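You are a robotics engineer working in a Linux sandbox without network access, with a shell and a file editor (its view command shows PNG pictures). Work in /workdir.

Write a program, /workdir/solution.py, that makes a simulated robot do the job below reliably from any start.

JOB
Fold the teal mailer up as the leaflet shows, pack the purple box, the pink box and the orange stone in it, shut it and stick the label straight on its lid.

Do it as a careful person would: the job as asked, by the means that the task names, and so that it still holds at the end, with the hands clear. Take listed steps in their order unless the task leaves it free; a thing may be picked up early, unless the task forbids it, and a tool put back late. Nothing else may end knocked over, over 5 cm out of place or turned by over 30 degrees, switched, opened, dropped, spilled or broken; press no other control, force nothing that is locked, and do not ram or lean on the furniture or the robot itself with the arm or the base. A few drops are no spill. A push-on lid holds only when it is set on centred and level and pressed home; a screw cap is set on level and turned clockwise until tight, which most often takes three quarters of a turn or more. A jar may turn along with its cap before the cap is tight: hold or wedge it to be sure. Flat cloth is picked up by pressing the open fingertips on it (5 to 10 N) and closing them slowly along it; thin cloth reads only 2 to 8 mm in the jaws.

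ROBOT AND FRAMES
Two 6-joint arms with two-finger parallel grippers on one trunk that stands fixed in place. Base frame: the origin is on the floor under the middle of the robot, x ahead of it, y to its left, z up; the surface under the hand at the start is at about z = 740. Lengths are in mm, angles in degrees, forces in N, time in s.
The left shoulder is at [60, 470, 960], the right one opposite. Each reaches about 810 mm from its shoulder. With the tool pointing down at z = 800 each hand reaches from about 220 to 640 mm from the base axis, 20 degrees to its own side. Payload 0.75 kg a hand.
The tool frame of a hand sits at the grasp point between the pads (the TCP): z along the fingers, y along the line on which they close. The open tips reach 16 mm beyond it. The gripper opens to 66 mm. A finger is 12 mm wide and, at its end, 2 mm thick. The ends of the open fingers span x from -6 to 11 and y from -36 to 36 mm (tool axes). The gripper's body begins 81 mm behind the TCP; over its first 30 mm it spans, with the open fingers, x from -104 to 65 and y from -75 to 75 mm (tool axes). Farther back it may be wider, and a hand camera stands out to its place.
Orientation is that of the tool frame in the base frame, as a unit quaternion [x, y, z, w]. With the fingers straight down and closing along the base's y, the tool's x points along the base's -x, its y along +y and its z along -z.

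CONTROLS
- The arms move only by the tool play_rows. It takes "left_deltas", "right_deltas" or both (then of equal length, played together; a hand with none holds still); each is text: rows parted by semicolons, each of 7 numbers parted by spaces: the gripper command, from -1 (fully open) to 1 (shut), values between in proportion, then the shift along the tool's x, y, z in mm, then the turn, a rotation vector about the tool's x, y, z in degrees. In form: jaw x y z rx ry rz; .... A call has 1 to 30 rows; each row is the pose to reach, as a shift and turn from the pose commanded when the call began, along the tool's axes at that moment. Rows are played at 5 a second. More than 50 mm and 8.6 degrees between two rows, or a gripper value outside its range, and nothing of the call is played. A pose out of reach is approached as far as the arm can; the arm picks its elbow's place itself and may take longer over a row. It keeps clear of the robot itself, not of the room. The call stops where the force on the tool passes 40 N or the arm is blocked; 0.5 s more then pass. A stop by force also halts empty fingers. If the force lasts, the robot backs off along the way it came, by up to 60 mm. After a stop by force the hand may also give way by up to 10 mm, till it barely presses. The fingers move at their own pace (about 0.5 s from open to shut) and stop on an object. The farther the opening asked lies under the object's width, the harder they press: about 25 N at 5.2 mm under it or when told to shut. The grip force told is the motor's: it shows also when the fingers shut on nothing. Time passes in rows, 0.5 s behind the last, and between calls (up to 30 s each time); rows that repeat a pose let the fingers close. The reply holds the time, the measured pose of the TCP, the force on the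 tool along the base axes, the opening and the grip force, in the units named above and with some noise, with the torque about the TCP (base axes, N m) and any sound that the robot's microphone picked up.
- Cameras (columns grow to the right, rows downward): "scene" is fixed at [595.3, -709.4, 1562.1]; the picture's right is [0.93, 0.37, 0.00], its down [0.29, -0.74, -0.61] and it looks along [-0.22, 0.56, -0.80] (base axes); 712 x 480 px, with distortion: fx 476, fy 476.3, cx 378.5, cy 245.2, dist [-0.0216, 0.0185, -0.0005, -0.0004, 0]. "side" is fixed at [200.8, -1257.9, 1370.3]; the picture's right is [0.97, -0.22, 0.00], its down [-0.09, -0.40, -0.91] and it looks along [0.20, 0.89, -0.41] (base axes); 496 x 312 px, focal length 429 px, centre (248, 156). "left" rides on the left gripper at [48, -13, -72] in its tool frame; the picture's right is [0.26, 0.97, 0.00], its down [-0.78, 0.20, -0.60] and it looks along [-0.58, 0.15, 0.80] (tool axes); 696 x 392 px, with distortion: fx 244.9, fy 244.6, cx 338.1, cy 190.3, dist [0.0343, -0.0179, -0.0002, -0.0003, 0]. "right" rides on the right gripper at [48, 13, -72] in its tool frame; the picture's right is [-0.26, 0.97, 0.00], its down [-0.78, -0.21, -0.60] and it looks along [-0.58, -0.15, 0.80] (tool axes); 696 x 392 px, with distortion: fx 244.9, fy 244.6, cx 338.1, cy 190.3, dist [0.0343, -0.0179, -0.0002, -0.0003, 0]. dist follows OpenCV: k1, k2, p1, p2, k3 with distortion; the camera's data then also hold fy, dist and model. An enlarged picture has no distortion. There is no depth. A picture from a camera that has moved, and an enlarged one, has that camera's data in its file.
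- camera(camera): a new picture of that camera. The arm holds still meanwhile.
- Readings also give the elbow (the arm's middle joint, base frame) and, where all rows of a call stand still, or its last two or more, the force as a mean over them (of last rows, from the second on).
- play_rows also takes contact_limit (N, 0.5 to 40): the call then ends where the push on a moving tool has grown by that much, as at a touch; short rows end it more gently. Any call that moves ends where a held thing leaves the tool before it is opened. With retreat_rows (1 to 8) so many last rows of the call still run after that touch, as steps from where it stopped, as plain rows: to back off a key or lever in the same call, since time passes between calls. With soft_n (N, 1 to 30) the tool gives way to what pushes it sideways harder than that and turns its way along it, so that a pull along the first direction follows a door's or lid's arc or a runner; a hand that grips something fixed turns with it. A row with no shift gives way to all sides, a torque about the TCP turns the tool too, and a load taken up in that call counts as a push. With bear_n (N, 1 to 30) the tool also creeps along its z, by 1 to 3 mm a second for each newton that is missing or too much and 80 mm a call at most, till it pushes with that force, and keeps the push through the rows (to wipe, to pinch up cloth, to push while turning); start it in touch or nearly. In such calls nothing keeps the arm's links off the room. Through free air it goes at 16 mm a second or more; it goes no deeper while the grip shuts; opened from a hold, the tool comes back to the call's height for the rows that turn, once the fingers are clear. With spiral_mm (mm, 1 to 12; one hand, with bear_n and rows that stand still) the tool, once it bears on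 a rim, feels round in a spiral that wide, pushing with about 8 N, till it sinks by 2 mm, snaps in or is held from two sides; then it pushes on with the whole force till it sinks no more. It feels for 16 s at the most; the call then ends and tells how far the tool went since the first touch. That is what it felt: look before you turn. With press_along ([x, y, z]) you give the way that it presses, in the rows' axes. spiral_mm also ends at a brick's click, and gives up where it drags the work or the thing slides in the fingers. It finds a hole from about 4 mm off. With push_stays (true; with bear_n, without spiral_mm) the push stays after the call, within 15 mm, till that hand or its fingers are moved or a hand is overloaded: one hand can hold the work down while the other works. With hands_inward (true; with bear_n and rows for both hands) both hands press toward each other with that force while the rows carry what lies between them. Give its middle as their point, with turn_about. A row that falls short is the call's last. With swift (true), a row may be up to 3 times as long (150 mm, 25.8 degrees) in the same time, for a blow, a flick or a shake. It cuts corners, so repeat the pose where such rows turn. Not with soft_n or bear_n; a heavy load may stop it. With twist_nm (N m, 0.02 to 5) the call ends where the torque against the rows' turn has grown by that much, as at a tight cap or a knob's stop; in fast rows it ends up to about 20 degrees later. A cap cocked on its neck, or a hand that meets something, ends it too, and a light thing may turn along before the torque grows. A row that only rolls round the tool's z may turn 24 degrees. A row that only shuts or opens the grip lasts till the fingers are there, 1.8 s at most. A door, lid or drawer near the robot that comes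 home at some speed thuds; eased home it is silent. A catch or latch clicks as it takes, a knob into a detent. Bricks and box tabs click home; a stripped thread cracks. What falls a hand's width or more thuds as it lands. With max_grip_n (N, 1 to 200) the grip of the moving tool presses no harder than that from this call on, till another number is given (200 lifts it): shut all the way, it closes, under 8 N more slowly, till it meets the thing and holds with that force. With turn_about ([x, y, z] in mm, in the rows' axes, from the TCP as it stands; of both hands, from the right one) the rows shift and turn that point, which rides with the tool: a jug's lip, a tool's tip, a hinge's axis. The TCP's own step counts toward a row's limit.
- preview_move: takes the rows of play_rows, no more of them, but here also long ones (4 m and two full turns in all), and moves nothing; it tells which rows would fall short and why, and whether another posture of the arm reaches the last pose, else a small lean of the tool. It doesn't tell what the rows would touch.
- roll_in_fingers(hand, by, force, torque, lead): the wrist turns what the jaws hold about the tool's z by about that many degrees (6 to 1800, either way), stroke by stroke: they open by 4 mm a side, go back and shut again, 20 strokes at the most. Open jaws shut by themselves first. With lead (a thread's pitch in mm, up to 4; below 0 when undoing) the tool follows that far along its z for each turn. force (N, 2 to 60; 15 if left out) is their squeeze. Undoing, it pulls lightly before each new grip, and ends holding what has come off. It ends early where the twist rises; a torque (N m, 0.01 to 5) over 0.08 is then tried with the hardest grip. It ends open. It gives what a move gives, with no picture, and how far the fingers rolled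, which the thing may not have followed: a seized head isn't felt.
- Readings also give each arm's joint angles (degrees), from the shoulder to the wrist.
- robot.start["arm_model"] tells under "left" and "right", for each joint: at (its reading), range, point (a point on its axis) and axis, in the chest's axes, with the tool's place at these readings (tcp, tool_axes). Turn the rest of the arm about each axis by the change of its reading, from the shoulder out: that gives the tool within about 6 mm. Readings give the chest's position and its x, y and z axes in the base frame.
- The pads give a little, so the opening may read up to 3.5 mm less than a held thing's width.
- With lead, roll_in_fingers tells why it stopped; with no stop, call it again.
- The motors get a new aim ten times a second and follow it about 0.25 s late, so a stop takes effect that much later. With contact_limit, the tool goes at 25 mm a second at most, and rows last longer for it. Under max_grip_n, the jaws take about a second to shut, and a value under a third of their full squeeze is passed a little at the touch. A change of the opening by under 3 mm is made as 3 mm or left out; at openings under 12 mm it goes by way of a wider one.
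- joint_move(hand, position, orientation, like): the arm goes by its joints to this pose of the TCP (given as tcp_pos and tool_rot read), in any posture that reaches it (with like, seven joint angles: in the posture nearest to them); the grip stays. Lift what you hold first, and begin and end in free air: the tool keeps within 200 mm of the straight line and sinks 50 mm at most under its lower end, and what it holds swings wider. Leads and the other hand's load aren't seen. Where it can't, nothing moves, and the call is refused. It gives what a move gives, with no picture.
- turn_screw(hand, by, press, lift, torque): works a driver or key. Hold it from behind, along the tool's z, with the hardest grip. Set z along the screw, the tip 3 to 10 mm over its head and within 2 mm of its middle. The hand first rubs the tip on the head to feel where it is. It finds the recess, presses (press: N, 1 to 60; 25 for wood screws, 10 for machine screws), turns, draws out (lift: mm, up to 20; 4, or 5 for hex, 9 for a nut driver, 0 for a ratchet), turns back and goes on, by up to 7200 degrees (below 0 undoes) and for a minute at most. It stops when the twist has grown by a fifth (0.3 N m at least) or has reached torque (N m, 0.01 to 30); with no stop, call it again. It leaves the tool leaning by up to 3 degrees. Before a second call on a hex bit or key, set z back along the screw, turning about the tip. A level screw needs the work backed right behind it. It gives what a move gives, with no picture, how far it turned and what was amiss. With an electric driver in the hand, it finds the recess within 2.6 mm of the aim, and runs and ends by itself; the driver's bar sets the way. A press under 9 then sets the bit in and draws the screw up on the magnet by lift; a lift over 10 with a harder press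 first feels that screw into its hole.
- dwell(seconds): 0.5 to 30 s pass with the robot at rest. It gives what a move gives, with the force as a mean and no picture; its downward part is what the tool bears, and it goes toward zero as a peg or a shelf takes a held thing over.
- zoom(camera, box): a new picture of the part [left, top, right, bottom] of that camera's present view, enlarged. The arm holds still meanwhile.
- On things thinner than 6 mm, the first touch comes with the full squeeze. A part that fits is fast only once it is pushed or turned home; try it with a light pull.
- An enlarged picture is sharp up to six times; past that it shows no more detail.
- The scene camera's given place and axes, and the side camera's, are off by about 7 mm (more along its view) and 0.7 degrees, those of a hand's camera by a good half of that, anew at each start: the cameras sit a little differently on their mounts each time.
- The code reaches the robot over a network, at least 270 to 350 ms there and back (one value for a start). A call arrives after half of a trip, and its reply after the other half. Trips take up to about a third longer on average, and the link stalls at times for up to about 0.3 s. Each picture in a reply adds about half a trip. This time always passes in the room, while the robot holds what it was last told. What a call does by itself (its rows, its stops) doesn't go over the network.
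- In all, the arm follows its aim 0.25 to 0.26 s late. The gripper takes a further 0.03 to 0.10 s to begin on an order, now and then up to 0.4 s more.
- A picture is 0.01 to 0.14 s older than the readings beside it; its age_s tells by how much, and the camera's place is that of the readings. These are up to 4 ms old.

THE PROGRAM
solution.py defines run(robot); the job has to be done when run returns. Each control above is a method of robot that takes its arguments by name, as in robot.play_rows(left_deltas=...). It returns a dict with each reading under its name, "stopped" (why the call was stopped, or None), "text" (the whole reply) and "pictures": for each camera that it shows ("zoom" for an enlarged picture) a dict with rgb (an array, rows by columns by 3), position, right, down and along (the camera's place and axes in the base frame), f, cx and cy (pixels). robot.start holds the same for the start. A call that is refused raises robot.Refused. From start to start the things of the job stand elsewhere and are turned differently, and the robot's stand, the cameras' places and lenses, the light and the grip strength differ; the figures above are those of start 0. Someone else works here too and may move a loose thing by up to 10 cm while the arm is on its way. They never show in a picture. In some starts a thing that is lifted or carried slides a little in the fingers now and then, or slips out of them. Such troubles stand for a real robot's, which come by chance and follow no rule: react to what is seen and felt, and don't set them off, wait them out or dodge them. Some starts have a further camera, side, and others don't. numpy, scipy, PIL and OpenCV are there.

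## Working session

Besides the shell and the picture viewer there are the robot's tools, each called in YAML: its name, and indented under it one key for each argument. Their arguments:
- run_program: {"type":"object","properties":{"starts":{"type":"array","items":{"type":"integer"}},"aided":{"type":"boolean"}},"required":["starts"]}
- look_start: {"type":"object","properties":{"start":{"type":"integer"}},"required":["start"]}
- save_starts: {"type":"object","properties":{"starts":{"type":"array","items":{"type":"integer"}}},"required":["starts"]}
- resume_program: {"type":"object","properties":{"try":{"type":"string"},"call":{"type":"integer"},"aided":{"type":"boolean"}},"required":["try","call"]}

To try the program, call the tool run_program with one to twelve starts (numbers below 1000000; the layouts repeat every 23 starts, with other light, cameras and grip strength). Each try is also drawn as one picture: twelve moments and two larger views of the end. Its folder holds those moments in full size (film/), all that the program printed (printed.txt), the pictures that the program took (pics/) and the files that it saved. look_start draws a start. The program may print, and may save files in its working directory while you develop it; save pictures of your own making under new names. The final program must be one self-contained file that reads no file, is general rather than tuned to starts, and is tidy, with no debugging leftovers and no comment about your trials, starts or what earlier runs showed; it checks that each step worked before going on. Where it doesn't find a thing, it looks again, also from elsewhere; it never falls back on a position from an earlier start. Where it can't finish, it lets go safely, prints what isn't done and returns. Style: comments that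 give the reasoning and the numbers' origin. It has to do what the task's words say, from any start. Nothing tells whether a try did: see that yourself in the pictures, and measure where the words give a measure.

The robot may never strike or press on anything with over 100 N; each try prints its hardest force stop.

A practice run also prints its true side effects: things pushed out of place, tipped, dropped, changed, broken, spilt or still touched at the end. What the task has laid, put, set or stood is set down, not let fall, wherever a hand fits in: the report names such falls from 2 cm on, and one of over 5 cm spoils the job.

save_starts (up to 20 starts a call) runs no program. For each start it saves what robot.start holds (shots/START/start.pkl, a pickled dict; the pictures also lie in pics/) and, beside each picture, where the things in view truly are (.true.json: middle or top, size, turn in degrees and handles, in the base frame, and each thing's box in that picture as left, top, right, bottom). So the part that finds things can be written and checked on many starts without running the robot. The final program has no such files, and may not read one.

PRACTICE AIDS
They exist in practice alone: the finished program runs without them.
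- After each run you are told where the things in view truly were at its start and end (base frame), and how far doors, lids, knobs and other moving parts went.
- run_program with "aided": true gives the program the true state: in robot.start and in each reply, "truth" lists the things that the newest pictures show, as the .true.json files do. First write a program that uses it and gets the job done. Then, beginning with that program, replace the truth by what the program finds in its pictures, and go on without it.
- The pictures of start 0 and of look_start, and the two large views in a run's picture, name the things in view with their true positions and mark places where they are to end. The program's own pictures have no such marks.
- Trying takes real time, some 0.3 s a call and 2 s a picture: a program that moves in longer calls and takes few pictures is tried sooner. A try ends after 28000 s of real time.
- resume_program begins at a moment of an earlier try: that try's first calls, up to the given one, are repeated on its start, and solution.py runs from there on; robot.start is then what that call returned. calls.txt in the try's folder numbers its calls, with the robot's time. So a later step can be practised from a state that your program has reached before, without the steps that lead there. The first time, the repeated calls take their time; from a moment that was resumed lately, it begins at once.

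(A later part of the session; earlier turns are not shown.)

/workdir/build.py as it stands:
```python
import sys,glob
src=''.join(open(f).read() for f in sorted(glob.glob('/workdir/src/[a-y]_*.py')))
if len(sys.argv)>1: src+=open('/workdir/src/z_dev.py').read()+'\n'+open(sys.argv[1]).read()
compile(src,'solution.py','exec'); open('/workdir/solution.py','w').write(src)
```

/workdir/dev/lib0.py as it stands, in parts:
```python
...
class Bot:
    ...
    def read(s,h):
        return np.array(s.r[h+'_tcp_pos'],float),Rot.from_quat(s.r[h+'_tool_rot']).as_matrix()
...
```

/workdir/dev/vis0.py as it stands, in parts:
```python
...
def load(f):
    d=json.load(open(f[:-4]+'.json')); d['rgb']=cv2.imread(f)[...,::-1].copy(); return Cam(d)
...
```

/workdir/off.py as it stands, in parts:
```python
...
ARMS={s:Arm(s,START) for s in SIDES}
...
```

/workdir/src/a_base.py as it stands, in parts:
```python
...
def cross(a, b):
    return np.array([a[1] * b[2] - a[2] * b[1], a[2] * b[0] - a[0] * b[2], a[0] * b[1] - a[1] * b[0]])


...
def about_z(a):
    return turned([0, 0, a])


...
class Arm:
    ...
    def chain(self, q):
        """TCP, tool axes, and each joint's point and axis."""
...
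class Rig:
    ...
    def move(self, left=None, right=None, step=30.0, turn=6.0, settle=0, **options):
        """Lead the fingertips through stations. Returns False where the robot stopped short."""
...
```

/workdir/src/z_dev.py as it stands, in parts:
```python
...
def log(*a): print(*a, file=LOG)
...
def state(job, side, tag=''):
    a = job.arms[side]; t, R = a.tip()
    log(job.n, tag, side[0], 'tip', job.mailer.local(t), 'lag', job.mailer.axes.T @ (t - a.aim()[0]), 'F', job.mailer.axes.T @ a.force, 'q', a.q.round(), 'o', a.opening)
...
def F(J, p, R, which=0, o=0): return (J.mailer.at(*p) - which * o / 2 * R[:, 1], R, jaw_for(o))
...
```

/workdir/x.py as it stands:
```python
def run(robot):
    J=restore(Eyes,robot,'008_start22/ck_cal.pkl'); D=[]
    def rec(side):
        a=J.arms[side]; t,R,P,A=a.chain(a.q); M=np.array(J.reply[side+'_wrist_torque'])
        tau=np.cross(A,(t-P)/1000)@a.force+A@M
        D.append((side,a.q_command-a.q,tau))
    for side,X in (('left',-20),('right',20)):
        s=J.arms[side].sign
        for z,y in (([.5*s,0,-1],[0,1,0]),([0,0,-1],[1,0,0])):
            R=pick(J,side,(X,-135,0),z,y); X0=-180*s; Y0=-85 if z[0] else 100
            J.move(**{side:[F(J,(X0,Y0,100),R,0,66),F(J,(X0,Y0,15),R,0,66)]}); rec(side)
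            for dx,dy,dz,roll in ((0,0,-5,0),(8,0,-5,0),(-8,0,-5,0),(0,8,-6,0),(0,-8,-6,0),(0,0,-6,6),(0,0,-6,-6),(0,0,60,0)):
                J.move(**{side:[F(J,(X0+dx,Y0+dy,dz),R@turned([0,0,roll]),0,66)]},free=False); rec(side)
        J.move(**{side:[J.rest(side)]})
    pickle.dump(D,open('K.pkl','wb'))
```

resume_program:
  try: "runs/008_start22"
  call: 34

```text
start 22: the program ran to its end; ended at 134 s after 38 calls; force stops 11, the hardest at 55 N; side effects: none; picture: runs/020_start22/film.png
truly, at the start (base frame, mm): teal mailer middle [352.0, -22.0, 741.0], turned -92.0 degrees; purple box middle [481.0, 242.0, 748.0], turned -166.0 degrees; teal mailer inside top [356.0, -22.0, 743.0], turned -92.0 degrees; pink box middle [259.0, -388.0, 748.0], turned -93.0 degrees; orange stone middle [404.0, -512.0, 749.0], turned -100.0 degrees; label middle [342.0, -363.0, 815.0], turned -90.0 degrees; label feeder middle [379.0, -364.0, 777.0], turned -90.0 degrees; teal mailer right inner wall middle [347.0, -209.0, 741.0], turned to 0.0 degrees (shut 90.0, open 0.0); teal mailer front wall middle [271.0, -20.0, 741.0], turned to -0.0 degrees (shut 90.0, open 0.0); teal mailer right wall top middle [348.0, -177.0, 741.0], turned to 0.0 degrees (shut 90.0, open 0.0); teal mailer left front ear middle [275.0, 93.0, 741.0], turned to -0.0 degrees (shut 90.0, open 0.0); teal mailer left outer wall middle [355.0, 100.0, 741.0], turned to -0.0 degrees (shut 90.0, open 0.0); teal mailer right outer wall middle [349.0, -145.0, 741.0], turned to -0.0 degrees (shut 90.0, open 0.0); teal mailer left wall top middle [356.0, 133.0, 741.0], turned to 0.0 degrees (shut 90.0, open 0.0); teal mailer right front ear middle [269.0, -133.0, 741.0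], turned to -0.0 degrees (shut 90.0, open 0.0); teal mailer back wall middle [434.0, -24.0, 741.0], turned to -0.0 degrees (shut 90.0, open 0.0)
truly, at the end (base frame, mm): teal mailer middle [352.0, -22.0, 742.0], turned -91.0 degrees; purple box middle [481.0, 242.0, 748.0], turned -166.0 degrees; teal mailer inside top [356.0, -22.0, 743.0], turned -91.0 degrees; pink box middle [259.0, -388.0, 748.0], turned -93.0 degrees; orange stone middle [404.0, -512.0, 749.0], turned -100.0 degrees; label middle [342.0, -363.0, 815.0], turned -90.0 degrees; label feeder middle [379.0, -364.0, 777.0], turned -90.0 degrees; teal mailer right inner wall middle [348.0, -209.0, 741.0], turned to 0.0 degrees (shut 90.0, open 0.0); teal mailer right wall top middle [348.0, -177.0, 741.0], turned to 0.0 degrees (shut 90.0, open 0.0); teal mailer left inner wall middle [357.0, 164.0, 742.0], turned to 0.0 degrees (shut 90.0, open 0.0); teal mailer right outer wall middle [349.0, -145.0, 742.0], turned to -0.0 degrees (shut 90.0, open 0.0); teal mailer right front ear middle [269.0, -133.0, 742.0], turned to 0.0 degrees (shut 90.0, open 0.0); teal mailer left wall top middle [356.0, 133.0, 742.0], turned to -0.0 degrees (shut 90.0, open 0.0); teal mailer right back ear middle [430.0, -137.0, 742.0], turned to 0.0 degrees (shut 90.0, open 0.0); mailer leaflet middle [655.0, -336.0, 873.0], turned -91.0 degrees; teal mailer left outer wall middle [355.0, 100.0, 742.0], turned to 0.0 degrees (shut 90.0, open 0.0)
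truly, parts that move: teal mailer right inner wall turns from 90 (shut) to 0 (open) degrees: 0 at the start, 0 to 0 on the way, 0 at the end; teal mailer front wall turns from 90 (shut) to 0 (open) degrees: -0 at the start, -0 to -0 on the way, 0 at the end; teal mailer right wall top turns from 90 (shut) to 0 (open) degrees: 0 at the start, 0 to 0 on the way, 0 at the end; teal mailer left front ear turns from 90 (shut) to 0 (open) degrees: -0 at the start, -0 to -0 on the way, 0 at the end; teal mailer left outer wall turns from 90 (shut) to 0 (open) degrees: -0 at the start, -0 to -0 on the way, 0 at the end; teal mailer right outer wall turns from 90 (shut) to 0 (open) degrees: -0 at the start, -0 to -0 on the way, -0 at the end; teal mailer left wall top turns from 90 (shut) to 0 (open) degrees: 0 at the start, 0 to 0 on the way, -0 at the end; teal mailer right front ear turns from 90 (shut) to 0 (open) degrees: -0 at the start, -0 to -0 on the way, 0 at the end
```

```bash
cd /workdir && cat runs/020_start22/log.txt | cut -c1-200; python3 - <<'E'
import pickle,numpy as np
np.set_printoptions(precision=2,suppress=True,linewidth=200)
D=pickle.load(open('/workdir/runs/020_start22/K.pkl','rb'))
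for side in ('left','right'):
    d=np.radians(np.array([x[1] for x in D if x[0]==side])); t=np.array([x[2] for x in D if x[0]==side])
    for j in range(6):
        A=np.c_[d[:,j],np.ones(len(d))]; k=np.linalg.lstsq(A,-t[:,j],rcond=None)[0]
        print(side,j,k,'rms',np.std(A@k+t[:,j]).round(3),'range deg',np.degrees([d[:,j].min(),d[:,j].max()]))
E
```

```text
  ! 36 ['stops so far: 1, the hardest at 46 N', 'stopped in row 1 (left hand): the force on the tool passed its limit at 46 N (the readings are from after the stop); the commanded pose is now the meas
  ! 37 ['stops so far: 2, the hardest at 48 N', 'stopped in row 1 (left hand): the force on the tool passed its limit at 48 N (the readings are from after the stop); the commanded pose is now the meas
  ! 39 ['stops so far: 3, the hardest at 48 N', 'stopped in row 1 (left hand): the force on the tool passed its limit at 47 N (the readings are from after the stop); the commanded pose is now the meas
  ! 40 ['stops so far: 4, the hardest at 55 N', 'stopped in row 1 (left hand): the force on the tool passed its limit at 55 N (the readings are from after the stop); the commanded pose is now the meas
  ! 41 ['stops so far: 5, the hardest at 55 N', 'stopped in row 2 (left hand): the force on the tool passed its limit at 46 N (the readings are from after the stop); the commanded pose is now the meas
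  ! 42 ['stops so far: 6, the hardest at 55 N', 'stopped in row 2 (left hand): the force on the tool passed its limit at 46 N (the readings are from after the stop); the commanded pose is now the meas
  ! 55 ['stops so far: 7, the hardest at 55 N', 'stopped in row 1 (right hand): the force on the tool passed its limit at 44 N (the readings are from after the stop); the commanded pose is now the mea
  ! 57 ['stops so far: 8, the hardest at 55 N', 'stopped in row 1 (right hand): the force on the tool passed its limit at 46 N (the readings are from after the stop); the commanded pose is now the mea
  ! 58 ['stops so far: 9, the hardest at 55 N', 'stopped in row 1 (right hand): the force on the tool passed its limit at 52 N (the readings are from after the stop); the commanded pose is now the mea
  ! 59 ["right hand out of reach, approached as far as the arm can: row 1 (row 1: the arm would meet the robot's body; short by 5.0 mm and 1.0 degrees)", 'stops so far: 9, the hardest at 55 N']
  ! 60 ['stops so far: 10, the hardest at 55 N', 'stopped in row 1 (right hand): the force on the tool passed its limit at 46 N (the readings are from after the stop); the commanded pose is now the me
  ! 61 ['stops so far: 11, the hardest at 55 N', 'stopped in row 2 (right hand): the force on the tool passed its limit at 40 N (the readings are from after the stop); the commanded pose is now the me
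left 0 [69.37  0.09] rms 0.315 range deg [-1.39  0.63]
left 1 [135.3    1.55] rms 1.659 range deg [-1.26  2.05]
left 2 [158.89   0.55] rms 1.04 range deg [-1.35  0.79]
left 3 [ 3.3  -0.07] rms 0.206 range deg [-1.53  0.56]
left 4 [121.28  -0.45] rms 1.162 range deg [-1.31  1.02]
left 5 [ 8.28 -0.02] rms 0.081 range deg [-0.98  3.69]
right 0 [48.69  0.17] rms 0.364 range deg [-0.64  1.  ]
right 1 [128.02   1.6 ] rms 1.336 range deg [-1.34  1.75]
right 2 [134.07   0.35] rms 0.962 range deg [-1.6   0.85]
right 3 [1.35 0.02] rms 0.171 range deg [-1.97  1.53]
right 4 [158.38  -0.55] rms 0.976 range deg [-0.99  0.48]
right 5 [ 7.75 -0.02] rms 0.12 range deg [-2.12  2.78]
```

```bash
cd /workdir && python3 - <<'E'
import pickle,numpy as np
np.set_printoptions(precision=2,suppress=True,linewidth=200)
D=pickle.load(open('/workdir/runs/020_start22/K.pkl','rb'))
for x in D:
    if np.abs(x[1]).max()>0: print(x[0][0],x[1],-x[2])
E
sed -n 1,200p runs/020_start22/calls.txt | sed -n 36,42p | cut -c1-250
```

```text
l [-0.12  0.33  0.34 -1.53 -0.41  1.25] [ 0.38  0.28  0.04 -0.02  0.04 -0.03]
l [-1.39  2.05  0.18 -0.51 -0.44 -0.98] [-1.82  5.19  3.07 -0.61 -1.79 -0.16]
l [-0.1  -1.01 -0.86 -0.93  1.02  1.24] [-0.16 -1.43 -1.31  0.15 -0.16 -0.02]
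l [-0.35  0.73 -0.35  0.21  0.37  0.15] [ 0.03  0.99  0.64 -0.09  0.03 -0.04]
l [-0.33  1.45 -0.25  0.03 -0.5   0.27] [ 0.    6.27  0.33 -0.2  -1.9   0.11]
l [ 0.49  1.44 -1.14  0.47 -1.31  1.91] [ 1.04  5.25 -3.68  0.22 -4.66  0.34]
l [-1.03 -0.58  0.53  0.09 -0.16  0.59] [-0.88  2.71  3.23 -0.32  1.38  0.08]
l [-0.17  1.62 -1.35 -0.01 -0.68  2.42] [-0.58  5.24 -2.76 -0.27 -3.93  0.4 ]
l [ 0.63 -0.58  0.79  0.56  0.03  0.04] [ 0.54  2.29  3.48  0.16  1.7  -0.  ]
l [-0.13  1.23 -0.57  0.16 -0.07  0.73] [ 0.19  3.94 -0.76 -0.05 -1.93  0.18]
l [-0.46  1.25  0.43  0.09 -0.96  3.69] [-1.05  8.89  1.56 -0.34 -1.92  0.53]
l [-0.23 -1.26 -0.73  0.22  0.55 -0.33] [-0.   -1.42 -0.75  0.03  0.09  0.02]
r [-0.01  0.03  0.85  1.53  0.07 -1.09] [-0.04  0.68  0.45 -0.04 -0.2   0.03]
r [-0.64  1.75  0.22 -1.97 -0.56  1.01] [-0.91  6.61  0.81 -0.14 -2.44 -0.22]
r [ 0.05 -0.7  -0.37 -0.79  0.48  0.73] [ 0.07 -1.3  -0.97  0.07  0.12 -0.07]
r [ 0.06  0.91 -0.61 -0.17  0.48  0.21] [ 0.55  0.63  0.14  0.12 -0.21 -0.04]
r [ 0.1   1.46 -0.56 -0.32 -0.73  0.81] [ 0.    5.71 -0.2  -0.25 -2.01  0.08]
r [-0.53 -0.35  0.34 -0.37 -0.68  0.87] [-0.33  3.12  1.76 -0.19  0.08  0.14]
r [ 1.    1.49 -1.53 -0.23 -0.83  2.78] [ 0.68  4.64 -3.98  0.23 -4.16  0.4 ]
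r [-0.45  1.63 -1.6  -0.3  -0.99  2.5 ] [ 0.05  5.81 -4.27  0.1  -4.8   0.49]
r [ 0.76 -0.18  0.37 -0.12 -0.01  0.77] [0.91 2.94 3.17 0.48 1.02 0.07]
r [-0.09  1.35 -0.96  0.21 -0.36  1.66] [ 0.19  4.26 -1.57  0.1  -2.35  0.36]
r [ 0.16  0.99 -0.39  0.03 -0.19 -2.12] [ 0.57  3.81 -0.59 -0.04 -1.67 -0.23]
r [-0.09 -1.34 -0.75 -0.24  0.47  0.64] [ 0.11 -1.21 -0.65  0.12  0.09  0.04]
36 73.8 s play_rows
37 75.6 s play_rows
38 77.2 s play_rows
39 78.6 s play_rows
40 80.0 s play_rows
41 81.5 s play_rows
42 83.0 s play_rows
```

```bash
cd /workdir && python3 - <<'E'
s=open('x.py').read()
s=s.replace("F(J,(X0,Y0,15),R,0,66)]}); rec(side)","F(J,(X0,Y0,15),R,0,66)]}); rec(side); J.move(**{side:[F(J,(X0,Y0,8),R,0,66)]},step=3); rec(side)")
s=s.replace("((0,0,-5,0),(8,0,-5,0),(-8,0,-5,0),(0,8,-6,0),(0,-8,-6,0),(0,0,-6,6),(0,0,-6,-6),(0,0,60,0))","((0,0,2,0),(0,0,0,0),(0,0,-1,0),(6,0,-1,0),(-6,0,-1,0),(0,6,-1,0),(0,-6,-1,0),(0,0,-1,4),(0,0,20,0))")
s=s.replace("free=False); rec(side)","free=False,step=3); rec(side); state(J,side)")
s=s.replace("Y0=-85 if z[0] else 100","Y0=100").replace("for side,X in (('left',-20),('right',20)):","for side,X in (('left',-20),):")
open('x.py','w').write(s)
E
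python3 build.py x.py
```

```text
(no output)
```

resume_program:
  try: "runs/008_start22"
  call: 34

```text
start 22: the program ran to its end; ended at 110 s after 23 calls; force stops 0; side effects: none; picture: runs/021_start22/film.png
truly, at the start (base frame, mm): teal mailer middle [352.0, -22.0, 741.0], turned -92.0 degrees; purple box middle [481.0, 242.0, 748.0], turned -166.0 degrees; teal mailer inside top [356.0, -22.0, 743.0], turned -92.0 degrees; pink box middle [259.0, -388.0, 748.0], turned -93.0 degrees; orange stone middle [404.0, -512.0, 749.0], turned -100.0 degrees; label middle [342.0, -363.0, 815.0], turned -90.0 degrees; label feeder middle [379.0, -364.0, 777.0], turned -90.0 degrees; teal mailer right inner wall middle [347.0, -209.0, 741.0], turned to 0.0 degrees (shut 90.0, open 0.0); teal mailer front wall middle [271.0, -20.0, 741.0], turned to -0.0 degrees (shut 90.0, open 0.0); teal mailer right wall top middle [348.0, -177.0, 741.0], turned to 0.0 degrees (shut 90.0, open 0.0); teal mailer left front ear middle [275.0, 93.0, 741.0], turned to -0.0 degrees (shut 90.0, open 0.0); teal mailer left outer wall middle [355.0, 100.0, 741.0], turned to -0.0 degrees (shut 90.0, open 0.0); teal mailer right outer wall middle [349.0, -145.0, 741.0], turned to -0.0 degrees (shut 90.0, open 0.0); teal mailer left wall top middle [356.0, 133.0, 741.0], turned to 0.0 degrees (shut 90.0, open 0.0); teal mailer right front ear middle [269.0, -133.0, 741.0], turned to -0.0 degrees (shut 90.0, open 0.0); teal mailer back wall middle [434.0, -24.0, 741.0], turned to -0.0 degrees (shut 90.0, open 0.0)
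truly, at the end (base frame, mm): teal mailer middle [352.0, -23.0, 742.0], turned -92.0 degrees; purple box middle [481.0, 242.0, 748.0], turned -166.0 degrees; teal mailer inside top [356.0, -24.0, 743.0], turned -92.0 degrees; pink box middle [259.0, -388.0, 748.0], turned -93.0 degrees; orange stone middle [404.0, -512.0, 749.0], turned -100.0 degrees; label middle [342.0, -363.0, 815.0], turned -90.0 degrees; label feeder middle [379.0, -364.0, 777.0], turned -90.0 degrees; teal mailer right inner wall middle [346.0, -210.0, 742.0], turned to -0.0 degrees (shut 90.0, open 0.0); teal mailer right wall top middle [347.0, -178.0, 742.0], turned to -0.0 degrees (shut 90.0, open 0.0); teal mailer left inner wall middle [359.0, 163.0, 742.0], turned to -0.0 degrees (shut 90.0, open 0.0); teal mailer right outer wall middle [348.0, -146.0, 742.0], turned to 0.0 degrees (shut 90.0, open 0.0); teal mailer right front ear middle [268.0, -134.0, 742.0], turned to 0.0 degrees (shut 90.0, open 0.0); teal mailer left wall top middle [358.0, 131.0, 742.0], turned to -0.0 degrees (shut 90.0, open 0.0); teal mailer right back ear middle [428.0, -139.0, 742.0], turned to 0.0 degrees (shut 90.0, open 0.0); mailer leaflet middle [655.0, -336.0, 873.0], turned -91.0 degrees; teal mailer left outer wall middle [357.0, 99.0, 742.0], turned to 0.0 degrees (shut 90.0, open 0.0)
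truly, parts that move: teal mailer right inner wall turns from 90 (shut) to 0 (open) degrees: 0 at the start, 0 to 0 on the way, -0 at the end; teal mailer front wall turns from 90 (shut) to 0 (open) degrees: -0 at the start, -0 to -0 on the way, 0 at the end; teal mailer right wall top turns from 90 (shut) to 0 (open) degrees: 0 at the start, 0 to 0 on the way, -0 at the end; teal mailer left front ear turns from 90 (shut) to 0 (open) degrees: -0 at the start, -0 to -0 on the way, 0 at the end; teal mailer left outer wall turns from 90 (shut) to 0 (open) degrees: -0 at the start, -0 to -0 on the way, 0 at the end; teal mailer right outer wall turns from 90 (shut) to 0 (open) degrees: -0 at the start, -0 to -0 on the way, 0 at the end; teal mailer left wall top turns from 90 (shut) to 0 (open) degrees: 0 at the start, 0 to 0 on the way, -0 at the end; teal mailer right front ear turns from 90 (shut) to 0 (open) degrees: -0 at the start, -0 to -0 on the way, 0 at the end
```

```bash
cd /workdir && cat runs/021_start22/log.txt | cut -c1-120; python3 - <<'E'
import pickle,numpy as np
np.set_printoptions(precision=2,suppress=True,linewidth=200)
D=pickle.load(open('/workdir/runs/021_start22/K.pkl','rb'))
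for x in D: print(x[0][0],x[1],-x[2])
E
```

```text
37  l tip [-175.2   99.2    3.5] lag [ 4.8 -0.8  1.5] F [-4.8 -7.   5.5] q [ 30.  41.  93.  40.  39. -90.] o 65.6
38  l tip [-175.    99.6    3.5] lag [ 5.  -0.4  3.5] F [-5.  -6.6  7.8] q [ 30.  41.  93.  40.  39. -91.] o 65.2
39  l tip [-174.8  100.3    3.4] lag [5.2 0.3 4.4] F [-6.1 -7.8 10.2] q [ 30.  41.  93.  40.  39. -91.] o 64.8
40  l tip [-174.3  100.4    3.7] lag [-0.3  0.4  4.7] F [-11.7 -15.9  16.2] q [ 30.  41.  93.  40.  39. -89.] o 64.0
41  l tip [-177.3   98.8    2.3] lag [ 8.7 -1.2  3.3] F [ 5.1  5.5 -1.8] q [ 29.  41.  94.  41.  38. -92.] o 66.0
42  l tip [-176.5  100.6    3.5] lag [ 3.5 -5.4  4.5] F [ -9.5 -14.8  14.3] q [ 29.  42.  92.  40.  40. -90.] o 64.0
43  l tip [-178.2   98.2    1.8] lag [1.8 4.2 2.8] F [ 1.6  7.3 -1.5] q [ 29.  41.  94.  41.  38. -91.] o 66.0
44  l tip [-175.9   97.8    3.3] lag [ 4.1 -2.2  4.3] F [ -6.8 -10.4  12.5] q [ 29.  41.  93.  40.  39. -94.] o 66.0
45  l tip [-179.2   95.8   17.3] lag [ 0.8 -4.2 -2.7] F [ 3.3  5.1 -3.7] q [ 29.  39.  94.  39.  40. -89.] o 66.0
48  l tip [-177.1   98.5    1. ] lag [ 2.9 -1.5 -1. ] F [1.6 1.4 1.5] q [39. 46. 77.  1. 56. 38.] o 66.0
49  l tip [-177.4   98.8   -0.5] lag [ 2.6 -1.2 -0.5] F [ 0.2 -0.6  3.2] q [39. 47. 77.  1. 55. 38.] o 66.0
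50  l tip [-177.6   98.9   -0.8] lag [ 2.4 -1.1  0.2] F [0.4 0.5 5.9] q [39. 47. 77.  1. 55. 38.] o 66.0
51  l tip [-175.2  101.1   -0.2] lag [-1.2  1.1  0.8] F [-6.9 -6.7  4.1] q [39. 47. 76.  1. 56. 39.] o 66.0
52  l tip [-180.7   98.2   -1.2] lag [ 5.3 -1.8 -0.2] F [ 6.4  5.6 -1. ] q [39. 46. 78.  1. 55. 37.] o 65.8
53  l tip [-179.3  104.5   -0.2] lag [ 0.7 -1.5  0.8] F [-4.9 -7.1  2.6] q [38. 47. 76.  1. 56. 38.] o 66.0
54  l tip [-182.    96.5   -1.2] lag [-2.   2.5 -0.2] F [ 4.1  7.1 -0.6] q [39. 46. 79.  1. 54. 38.] o 66.0
55  l tip [-178.8   96.8   -0.3] lag [ 1.2 -3.1  0.7] F [-5.7 -8.6  5.9] q [39. 46. 78.  1. 55. 35.] o 66.0
56  l tip [-180.2  100.1   17.9] lag [-0.2  0.1 -2.1] F [ 0.6  0.8 -4.2] q [39. 45. 77.  1. 58. 38.] o 66.0
l [-0.18  0.36 -0.07 -0.51 -0.27 -0.19] [ 0.39  0.5  -0.22  0.13 -0.29  0.03]
l [-0.13  0.38 -0.58 -0.94 -0.49  0.34] [-0.46  0.02 -1.36  0.21 -0.95  0.04]
l [-0.13  0.5  -0.34 -0.41 -0.63 -0.1 ] [-0.21  1.01 -1.91  0.31 -1.38 -0.01]
l [-0.08  0.73 -0.31 -0.49 -0.78 -0.23] [ 0.01  2.26 -1.16  0.21 -1.24  0.01]
l [-0.06  0.82 -0.28 -0.54 -0.76 -0.35] [ 0.18  3.18 -1.11  0.2  -1.39 -0.04]
l [ 0.51  1.05 -0.74 -1.15 -1.06  0.02] [ 0.38  4.54 -3.03  0.35 -2.52 -0.24]
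l [-0.83 -0.84  0.64 -1.21 -0.19  0.45] [-0.49  0.54  2.33 -0.48  0.98  0.04]
l [-0.13  1.1  -0.77 -0.85 -1.04 -0.21] [-0.31  3.94 -2.77  0.25 -2.49 -0.15]
l [ 0.34 -0.97  0.98 -0.49 -0.46  0.07] [ 1.5   0.64  2.37 -0.06  1.37  0.06]
l [-0.29  0.77 -0.23 -1.1  -1.02 -0.44] [-0.46  3.35 -1.98  0.03 -2.46 -0.17]
l [-0.27 -1.13  0.01 -1.25  0.16  1.01] [ 0.29 -0.63  1.42 -0.19  1.12 -0.01]
l [-0.21  0.58  0.56 -0.57 -0.29  0.07] [ 0.37  1.44  0.99  0.08  0.13 -0.  ]
l [-0.18  0.53  0.44 -0.58 -0.12  0.11] [ 0.24  1.2   1.05  0.06  0.3  -0.01]
l [-0.2   0.56  0.21 -0.59  0.09  0.  ] [-0.15  1.06  1.02 -0.13  0.3  -0.03]
l [-0.16  0.6   0.25 -0.59  0.02  0.16] [-0.28  1.46  0.58 -0.19 -0.17  0.01]
l [-0.13  0.69  0.23 -0.59 -0.05  0.18] [ 0.06  2.9   1.47  0.05 -0.1  -0.06]
l [ 0.29  0.61 -0.53 -0.67  0.06  0.33] [ 0.78  0.18 -2.41  0.29 -1.88 -0.06]
l [-0.7  -1.17  0.92 -0.61 -0.44 -0.04] [-0.89  1.05  2.68 -0.28  1.53 -0.  ]
l [ 0.04  0.7  -0.71 -0.76  0.06  0.24] [-0.11 -0.43 -2.49 -0.06 -1.74 -0.08]
l [ 0.42 -0.84  0.24 -0.54  0.16  0.76] [0.48 1.19 2.7  0.2  1.47 0.05]
l [-0.34  0.85 -1.04 -0.79  0.21 -0.59] [-0.24  0.97 -2.23 -0.12 -1.98 -0.13]
l [-0.09 -1.3  -0.4  -0.55  0.2   0.52] [-0.01 -1.84 -0.6   0.02  0.32  0.03]
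```

```bash
cd /workdir && python3 - <<'E'
exec(open('/workdir/off.py').read())
import re
np.set_printoptions(precision=2)
D=pickle.load(open('/workdir/runs/021_start22/K.pkl','rb'))
D=D[2:11]+D[13:]
L=open('runs/021_start22/log.txt').read().strip().split('\n'); a=ARMS['left']; rows=[]
for l,x in zip(L,D):
    v=[np.array(s.split(),float) for s in re.findall(r'\[(.*?)\]',l)]
    Fw=about_z(-92)@v[2]; t,R,P,A=a.chain(v[3]); Jv=np.cross(A,(t-P)/1000)
    M=np.linalg.lstsq(A,x[2]-Jv@Fw,rcond=None)[0]
    rows.append((Jv,A,np.radians(x[1]),Fw,M))
    print(l[:3],x[1],'F',Fw,'M',M,'JvF',-Jv@Fw)
A_=np.vstack([-np.linalg.pinv(Jv)*d for Jv,A,d,Fw,M in rows]); b=np.concatenate([r[3] for r in rows])
A_=np.c_[A_,np.tile(np.eye(3),(len(rows),1))]
k=np.linalg.lstsq(A_,b,rcond=None)[0]; print(k,np.std(A_@k-b),np.std(b))
E
```

```text
37  [-0.13  0.5  -0.34 -0.41 -0.63 -0.1 ] F [-6.83  5.04  5.5 ] M [0.13 0.02 0.  ] JvF [-0.2   1.09 -1.82  0.25 -1.37  0.  ]
38  [-0.08  0.73 -0.31 -0.49 -0.78 -0.23] F [-6.42  5.23  7.8 ] M [ 0.14 -0.04  0.02] JvF [ 0.    2.3  -1.12  0.13 -1.3   0.  ]
39  [-0.06  0.82 -0.28 -0.54 -0.76 -0.35] F [-7.58  6.37 10.2 ] M [ 0.19 -0.1   0.11] JvF [ 0.08  3.19 -1.1   0.12 -1.53  0.  ]
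40  [ 0.51  1.05 -0.74 -1.15 -1.06  0.02] F [-15.48  12.25  16.2 ] M [ 0.19 -0.42  0.5 ] JvF [-0.14  4.27 -3.3   0.43 -3.12  0.  ]
41  [-0.83 -0.84  0.64 -1.21 -0.19  0.45] F [ 5.32 -5.29 -1.8 ] M [-0.02  0.02 -0.05] JvF [-0.44  0.56  2.34 -0.5   1.03 -0.  ]
42  [-0.13  1.1  -0.77 -0.85 -1.04 -0.21] F [-14.46  10.01  14.3 ] M [ 0.01 -0.33  0.3 ] JvF [-0.57  3.65 -3.06  0.33 -2.94  0.  ]
43  [ 0.34 -0.97  0.98 -0.49 -0.46  0.07] F [ 7.24 -1.85 -1.5 ] M [ 0.09  0.02 -0.06] JvF [ 1.53  0.71  2.43 -0.15  1.44 -0.  ]
44  [-0.29  0.77 -0.23 -1.1  -1.02 -0.44] F [-10.16   7.16  12.5 ] M [ 0.09  0.49 -0.09] JvF [-0.33  3.83 -1.5   0.1  -2.02  0.  ]
45  [-0.27 -1.13  0.01 -1.25  0.16  1.01] F [ 4.98 -3.48 -3.7 ] M [ 0.02 -0.11  0.09] JvF [ 0.18 -0.72  1.33 -0.18  1.   -0.  ]
48  [-0.2   0.56  0.21 -0.59  0.09  0.  ] F [ 1.34 -1.65  1.5 ] M [0.06 0.11 0.05] JvF [-0.22  1.18  1.14 -0.08  0.42  0.  ]
49  [-0.16  0.6   0.25 -0.59  0.02  0.16] F [-0.61 -0.18  3.2 ] M [-0.04  0.16 -0.01] JvF [-0.27  1.57  0.68 -0.09 -0.06  0.  ]
50  [-0.13  0.69  0.23 -0.59 -0.05  0.18] F [ 0.49 -0.42  5.9 ] M [0.26 0.12 0.07] JvF [-0.01  3.15  1.72 -0.02  0.15  0.  ]
51  [ 0.29  0.61 -0.53 -0.67  0.06  0.33] F [-6.46  7.13  4.1 ] M [ 0.07 -0.04  0.05] JvF [ 0.74  0.19 -2.4   0.25 -1.88 -0.  ]
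52  [-0.7  -1.17  0.92 -0.61 -0.44 -0.04] F [ 5.37 -6.59 -1.  ] M [ 0.08  0.09 -0.01] JvF [-0.86  1.17  2.81 -0.3   1.66  0.  ]
53  [ 0.04  0.7  -0.71 -0.76  0.06  0.24] F [-6.92  5.14  2.6 ] M [0.01 0.02 0.05] JvF [-0.13 -0.4  -2.47 -0.03 -1.71 -0.  ]
54  [ 0.42 -0.84  0.24 -0.54  0.16  0.76] F [ 6.95 -4.35 -0.6 ] M [ 0.13  0.11 -0.05] JvF [0.53 1.37 2.88 0.15 1.62 0.  ]
55  [-0.34  0.85 -1.04 -0.79  0.21 -0.59] F [-8.4  6.   5.9] M [ 0.   -0.07  0.12] JvF [-0.35  0.93 -2.3  -0.1  -2.04 -0.  ]
56  [-0.09 -1.3  -0.4  -0.55  0.2   0.52] F [ 0.78 -0.63 -4.2 ] M [-0.08 -0.08 -0.02] JvF [ 0.   -1.95 -0.71  0.01  0.2   0.  ]
[   75.27    89.26   242.35    86.1    276.68 27722.05     0.57     0.95     1.94] 1.4468994912457325 6.8609078434293345
```

```bash
cd /workdir && ls && ls src runs && wc -l src/* && cat src/a_base.py
```

```text
L
build.py
dev
lay.py
m.png
mont.py
off.py
pics
runs
shots
solution.py
src
start0
t1.py
t10.py
t11.py
t12.py
t13.py
t2.py
t3.py
t4.py
t5.py
t6.py
t7.py
t8.py
t9.py
x.py
runs:
003_start2
004_start0
005_start8
006_start3
007_start3
008_start22
009_start22
010_start22
011_start22
012_start22
013_start22
014_start22
015_start22
016_start22
017_start22
018_start22
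019_start22
020_start22
021_start22

src:
a_base.py
b_see.py
c_cal.py
d_shape.py
z_dev.py
  305 src/a_base.py
  275 src/b_see.py
  150 src/c_cal.py
   58 src/d_shape.py
   58 src/z_dev.py
  846 total
import cv2
import numpy as np
from scipy.optimize import least_squares
from scipy.spatial import ConvexHull
from scipy.spatial.transform import Rotation

TABLE = 740.0
SIDES = ("left", "right")
UP = np.array([0.0, 0.0, 1.0])


class GiveUp(Exception):
    """A step could not be done, even after trying again."""


# ---------------------------------------------------------------- geometry

def vec(*v):
    return np.array(v, float)


def unit(v):
    v = np.asarray(v, float)
    return v / (np.linalg.norm(v) + 1e-12)


def cross(a, b):
    return np.array([a[1] * b[2] - a[2] * b[1], a[2] * b[0] - a[0] * b[2], a[0] * b[1] - a[1] * b[0]])


def sind(a):
    return np.sin(np.radians(a))


def cosd(a):
    return np.cos(np.radians(a))


def wrap(a, period=360.0):
    return (a + period / 2) % period - period / 2


def turned(v):
    """Rotation matrix of a rotation vector in degrees."""
    return cv2.Rodrigues(np.radians(np.asarray(v, float)))[0]


def turn_of(R):
    """Rotation vector, in degrees, of a rotation matrix."""
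    return Rotation.from_matrix(R).as_rotvec(degrees=True)


def about_z(a):
    return turned([0, 0, a])


def nearest_rotation(M):
    u, _, v = np.linalg.svd(M)
    return u @ v


def tool_axes(z, y):
    """Tool orientation with the fingers along z that close as nearly along y as they can."""
    z = unit(z)
    y = unit(np.asarray(y, float) - z * np.dot(y, z))
    return np.column_stack([cross(y, z), y, z])


def jaw_for(opening):
    return float(np.clip(1 - opening / 33.0, -1, 1))


# ---------------------------------------------------------------- arms

TIP = vec(2.3, 0, 16)            # the middle of the fingertips' ends in the tool frame
JOINTS = [0, 1, 3, 4, 5, 6]      # of the seven angles that are read, the third is a dummy

# What lies between the motors' readings and the true hand, and how large it may be (one sigma):
# joint zeros, play taken up by the load, play taken up by the last motion, the arm's foot
# (shift, turn), and the camera's seat on the hand (shift, turn).
ZERO, LOAD_PLAY, MOVE_PLAY, FOOT, SEAT = slice(0, 6), slice(6, 12), slice(12, 18), slice(18, 24), slice(24, 30)
ERROR_SIGMA = vec(1.5, 1.5, 1.5, 2.5, 3, 3, 0.01, 0.01, 0.01, 0.4, 0.4, 0.4, 0.3, 0.1, 0.1, 0.2, 0.2, 0.2,
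                  10, 10, 10, 0.3, 0.3, 0.5, 4, 4, 4, 0.4, 0.4, 0.4)


class Arm:
    """One arm's kinematics, its calibration, and what was last commanded and read."""

    def __init__(self, side, start):
        self.side = side
        self.sign = 1 if side == "left" else -1
        model = start["arm_model"][side]
        chest = np.array(start["chest position"], float)
        self.home = np.array(model["at"], float)[JOINTS]
        self.points = np.array(model["point"], float)[JOINTS] + chest
        self.axes = np.array([unit(a) for a in np.array(model["axis"], float)[JOINTS]])
        self.limits = np.array(model["range"], float)[JOINTS] + [3, -3]
        self.home_tcp = np.array(model["tcp"], float) + chest
        self.home_axes = nearest_rotation(np.array(model["tool_axes"], float).T)
        self.error = np.zeros(30)
        self.way = np.zeros(6)                   # the direction in which each joint last moved
        # Dry friction: a joint trails its command by this much, moving down and moving up.
        self.trail = np.array([[-0.3, -1.0, -0.6, -0.5, -0.5, -0.4], [0.3, 0.65, 0.65, 0.5, 0.5, 0.4]])
        self.q = self.home.copy()
        self.take(start)
        self.command = (self.tcp, self.tcp_axes)
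        self.q_command = self.q.copy()
        self.q_aim = self.q.copy()
        self.jaw = jaw_for(self.opening)
        self.lens = vec(48.2, -12.8 * self.sign, -72.3)      # the hand camera in the tool frame
        self.lens_axes = nearest_rotation(np.array([[0.2564, -0.7758, -0.5765], [0.9665, 0.2058, 0.153], [0, -0.5965, 0.8026]]))
        if side == "right":
            self.lens_axes = np.diag([1, -1, 1]) @ self.lens_axes @ np.diag([-1, 1, 1])

    def chain(self, q):
        """TCP, tool axes, and each joint's point and axis."""
        R, t = np.eye(3), np.zeros(3)
        points, axes = np.empty((6, 3)), np.empty((6, 3))
        for i in range(6):
            points[i], axes[i] = R @ self.points[i] + t, R @ self.axes[i]
            R = R @ turned(self.axes[i] * (q[i] - self.home[i]))
            t = points[i] - R @ self.points[i]
        return R @ self.home_tcp + t, R @ self.home_axes, points, axes

    def load_signs(self, q):
        """Which way the hand's weight pushes each joint (a soft sign of its torque)."""
        tcp, R, points, axes = self.chain(q)
        centre = tcp - 110 * R[:, 2] - 10 * R[:, 0]
        return np.tanh((np.cross(centre - points, -UP) * axes).sum(1) / 12)

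    def true_pose(self, q, error=None, way=None, load=None):
        e = self.error if error is None else error
        way = self.way if way is None else way
        load = self.load_signs(q) if load is None else load
        tcp, R = self.chain(q + e[ZERO] + e[LOAD_PLAY] * load - e[MOVE_PLAY] * way)[:2]
        foot = turned(e[FOOT][3:])
        return self.points[0] + foot @ (tcp - self.points[0]) + e[FOOT][:3], foot @ R

    def solve(self, tcp, R, q):
        """Joint angles near q at which the readings would give this pose, and the miss in mm."""
        q = np.array(q, float)
        for _ in range(40):
            t, Q, points, axes = self.chain(q)
            miss = np.r_[tcp - t, 200 * cv2.Rodrigues(R @ Q.T)[0].ravel()]
            if np.abs(miss).max() < 0.05:
                break
            J = np.vstack([np.cross(axes, t - points).T, 200 * axes.T])
            step = np.degrees(np.linalg.solve(J.T @ J + 20 * np.eye(6), J.T @ miss))
            before, q = q, np.clip(q + step * min(1, 20 / np.abs(step).max()), *self.limits.T)
            if np.abs(q - before).max() < 0.002:
                break
        return q, float(np.linalg.norm(miss))

    def solve_true(self, tcp, R, q):
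        """Readings near q at which the hand truly has this pose."""
        e = self.error
        foot = turned(e[FOOT][3:])
        tcp = self.points[0] + foot.T @ (tcp - e[FOOT][:3] - self.points[0])
        q, miss = self.solve(tcp, foot.T @ R, q + e[ZERO])
        return q - e[ZERO] - e[LOAD_PLAY] * self.load_signs(q), miss

    def take(self, reply):
        side = self.side
        self.tcp = np.array(reply[side + "_tcp_pos"], float)
        self.tcp_axes = Rotation.from_quat(reply[side + "_tool_rot"]).as_matrix()
        self.force = np.array(reply[side + "_ft_force"], float)
        self.opening = float(reply[side + "_opening"])
        # The pose is read more finely than the joint angles are.
        q = self.solve(self.tcp, self.tcp_axes, np.array(reply[side + "_joint angles"], float)[JOINTS])[0]
        self.way = np.clip(self.way + (q - self.q) / 0.3 * (np.abs(q - self.q) > 0.06), -1, 1)
        self.q = q

    def camera_pose(self, q, error=None, way=None, load=None):
        seat = (self.error if error is None else error)[SEAT]
        tcp, R = self.true_pose(q, error, way, load)
        return tcp + R @ (self.lens + seat[:3]), R @ turned(seat[3:]) @ self.lens_axes

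    def tip(self):
        """Where the point between the fingertips truly is, and the tool's axes."""
        tcp, R = self.true_pose(self.q)
        return tcp + R @ TIP, R

    def aim(self):
        """Where the fingertips were last sent."""
        tcp, R = self.true_pose(self.q_aim, way=np.zeros(6))
        return tcp + R @ TIP, R

    def posture(self, tip, R, q=None):
        return self.solve_true(tip - R @ TIP, R, self.q if q is None else q)


class Rig:
    """The robot, moved in true fingertip poses."""

    def __init__(self, robot):
        self.robot = robot
        self.arms = {side: Arm(side, robot.start) for side in SIDES}
        self.reply = robot.start

    def call(self, name, **arguments):
        self.reply = getattr(self.robot, name)(**arguments)
        if "left_tcp_pos" in self.reply:
            for arm in self.arms.values():
                arm.take(self.reply)
        return self.reply

    def joint_path(self, arm, stations, step, turn):
        """Joint angles and jaw, row by row, through stations (tip, axes[, jaw]) on straight lines."""
        (tip, R), q, jaw, rows = arm.aim(), arm.q_aim, arm.jaw, []
        for station in stations:
            goal, Q = np.asarray(station[0], float), station[1]
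            jaw = station[2] if len(station) > 2 else jaw
            swing = turn_of(R.T @ Q)
            n = max(1, int(np.ceil(max(np.linalg.norm(goal - tip) / step, np.linalg.norm(swing) / turn) - 0.01)))
            for f in np.arange(1, n + 1) / n:
                q, miss = arm.posture(tip + (goal - tip) * f, R @ turned(swing * f), q)
                if miss > 6:
                    raise GiveUp(f"the {arm.side} hand cannot reach {np.round(goal)}")
                rows.append((q, jaw))
            tip, R = goal, Q
        return rows

    def move(self, left=None, right=None, step=30.0, turn=6.0, settle=0, **options):
        """Lead the fingertips through stations. Returns False where the robot stopped short."""
        paths = {side: self.joint_path(self.arms[side], stations, step, turn)
                 for side, stations in zip(SIDES, (left, right)) if stations}
        done = self.play(paths, **options)
        for _ in range(settle if done else 0):
            off = {side: [path[-1]] for side, path in paths.items() if self.lag(side) > 1.2}
            if not off:
                break
            done = self.play(off, from_reading=True)
        return done

    def lag(self, side):
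        arm = self.arms[side]
        return float(np.linalg.norm(arm.tip()[0] - arm.aim()[0]))

    def play(self, paths, from_reading=False, free=True, **options):
        """Play joint paths, leading each joint by what its friction will cost."""
        count = max(len(path) for path in paths.values())
        commands, ways = {}, {}
        for side, path in paths.items():
            arm = self.arms[side]
            path = path + [path[-1]] * (count - len(path))
            last = arm.q - arm.error[MOVE_PLAY] * arm.way if from_reading else arm.q_aim
            lead, way, run = arm.q_command - last, np.zeros(6), np.zeros(6)
            commands[side] = []
            for q, jaw in path:
                change = q - last
                moving = np.abs(change) > 0.06
                run = np.where(moving, np.where(np.sign(change) == way, run, 0) + np.abs(change), run)
                way = np.where(moving, np.sign(change), way)
                last = np.where(moving, q, last)
                lead = np.where(moving, np.where(way > 0, arm.trail[1], arm.trail[0]) + arm.error[MOVE_PLAY] * way, lead)
                commands[side].append((q, last + lead, jaw))
            ways[side] = way * (run > 1.5)
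        rows = self.within_limits(commands)
        for first in range(0, len(next(iter(rows.values()))), 30):
            if not self.send({side: r[first:first + 30] for side, r in rows.items()}, options):
                return False
        for side, way in ways.items() if free else ():
            arm = self.arms[side]
            for j in np.flatnonzero(way):
                k = int(way[j] > 0)
                arm.trail[k, j] += 0.25 * np.clip(arm.q_command[j] - arm.q[j] - arm.trail[k, j], -0.3, 0.3)
        return True

    def within_limits(self, commands):
        """Rows as (aim, command, jaw, TCP, axes), split where a step would pass 50 mm or 8.6 degrees."""
        rows = {side: [] for side in commands}
        before = {side: (self.arms[side].q_aim, self.arms[side].q_command) + self.arms[side].command for side in commands}
        for k in range(len(next(iter(commands.values())))):
            parts = 1
            for side in commands:
                tcp, R = self.arms[side].chain(commands[side][k][1])[:2]
                parts = max(parts, np.linalg.norm(tcp - before[side][2]) / 44,
                            np.linalg.norm(turn_of(before[side][3].T @ R)) / 7.6)
            parts = int(np.ceil(parts))
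            for side in commands:
                aim, command, jaw = commands[side][k]
                old_aim, old, old_tcp, old_R = before[side]
                tcp, R = self.arms[side].chain(command)[:2]
                for f in np.arange(1, parts + 1) / parts:
                    rows[side].append((old_aim + f * (aim - old_aim), old + f * (command - old), jaw,
                                       old_tcp + f * (tcp - old_tcp), old_R @ turned(f * turn_of(old_R.T @ R))))
                before[side] = (aim, command, tcp, R)
        return rows

    def send(self, rows, options):
        texts = {}
        for side, part in rows.items():
            tcp, R = self.arms[side].command
            texts[side + "_deltas"] = "; ".join(
                " ".join(f"{v:.3f}" for v in np.r_[jaw, R.T @ (p - tcp), turn_of(R.T @ Q)]) for _, _, jaw, p, Q in part)
        reply = self.call("play_rows", **texts, **options)
        short = bool(reply["stopped"]) or "out of reach" in reply["text"]
        for side, part in rows.items():
            arm = self.arms[side]
            arm.q_aim, arm.q_command, arm.jaw = part[-1][:3]
            arm.command = part[-1][3:]
            if short:
                # The robot has set its command back to about where the tool is.
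                arm.command, arm.q_command, arm.q_aim = (arm.tcp, arm.tcp_axes), arm.q.copy(), arm.q.copy()
        return not short
```

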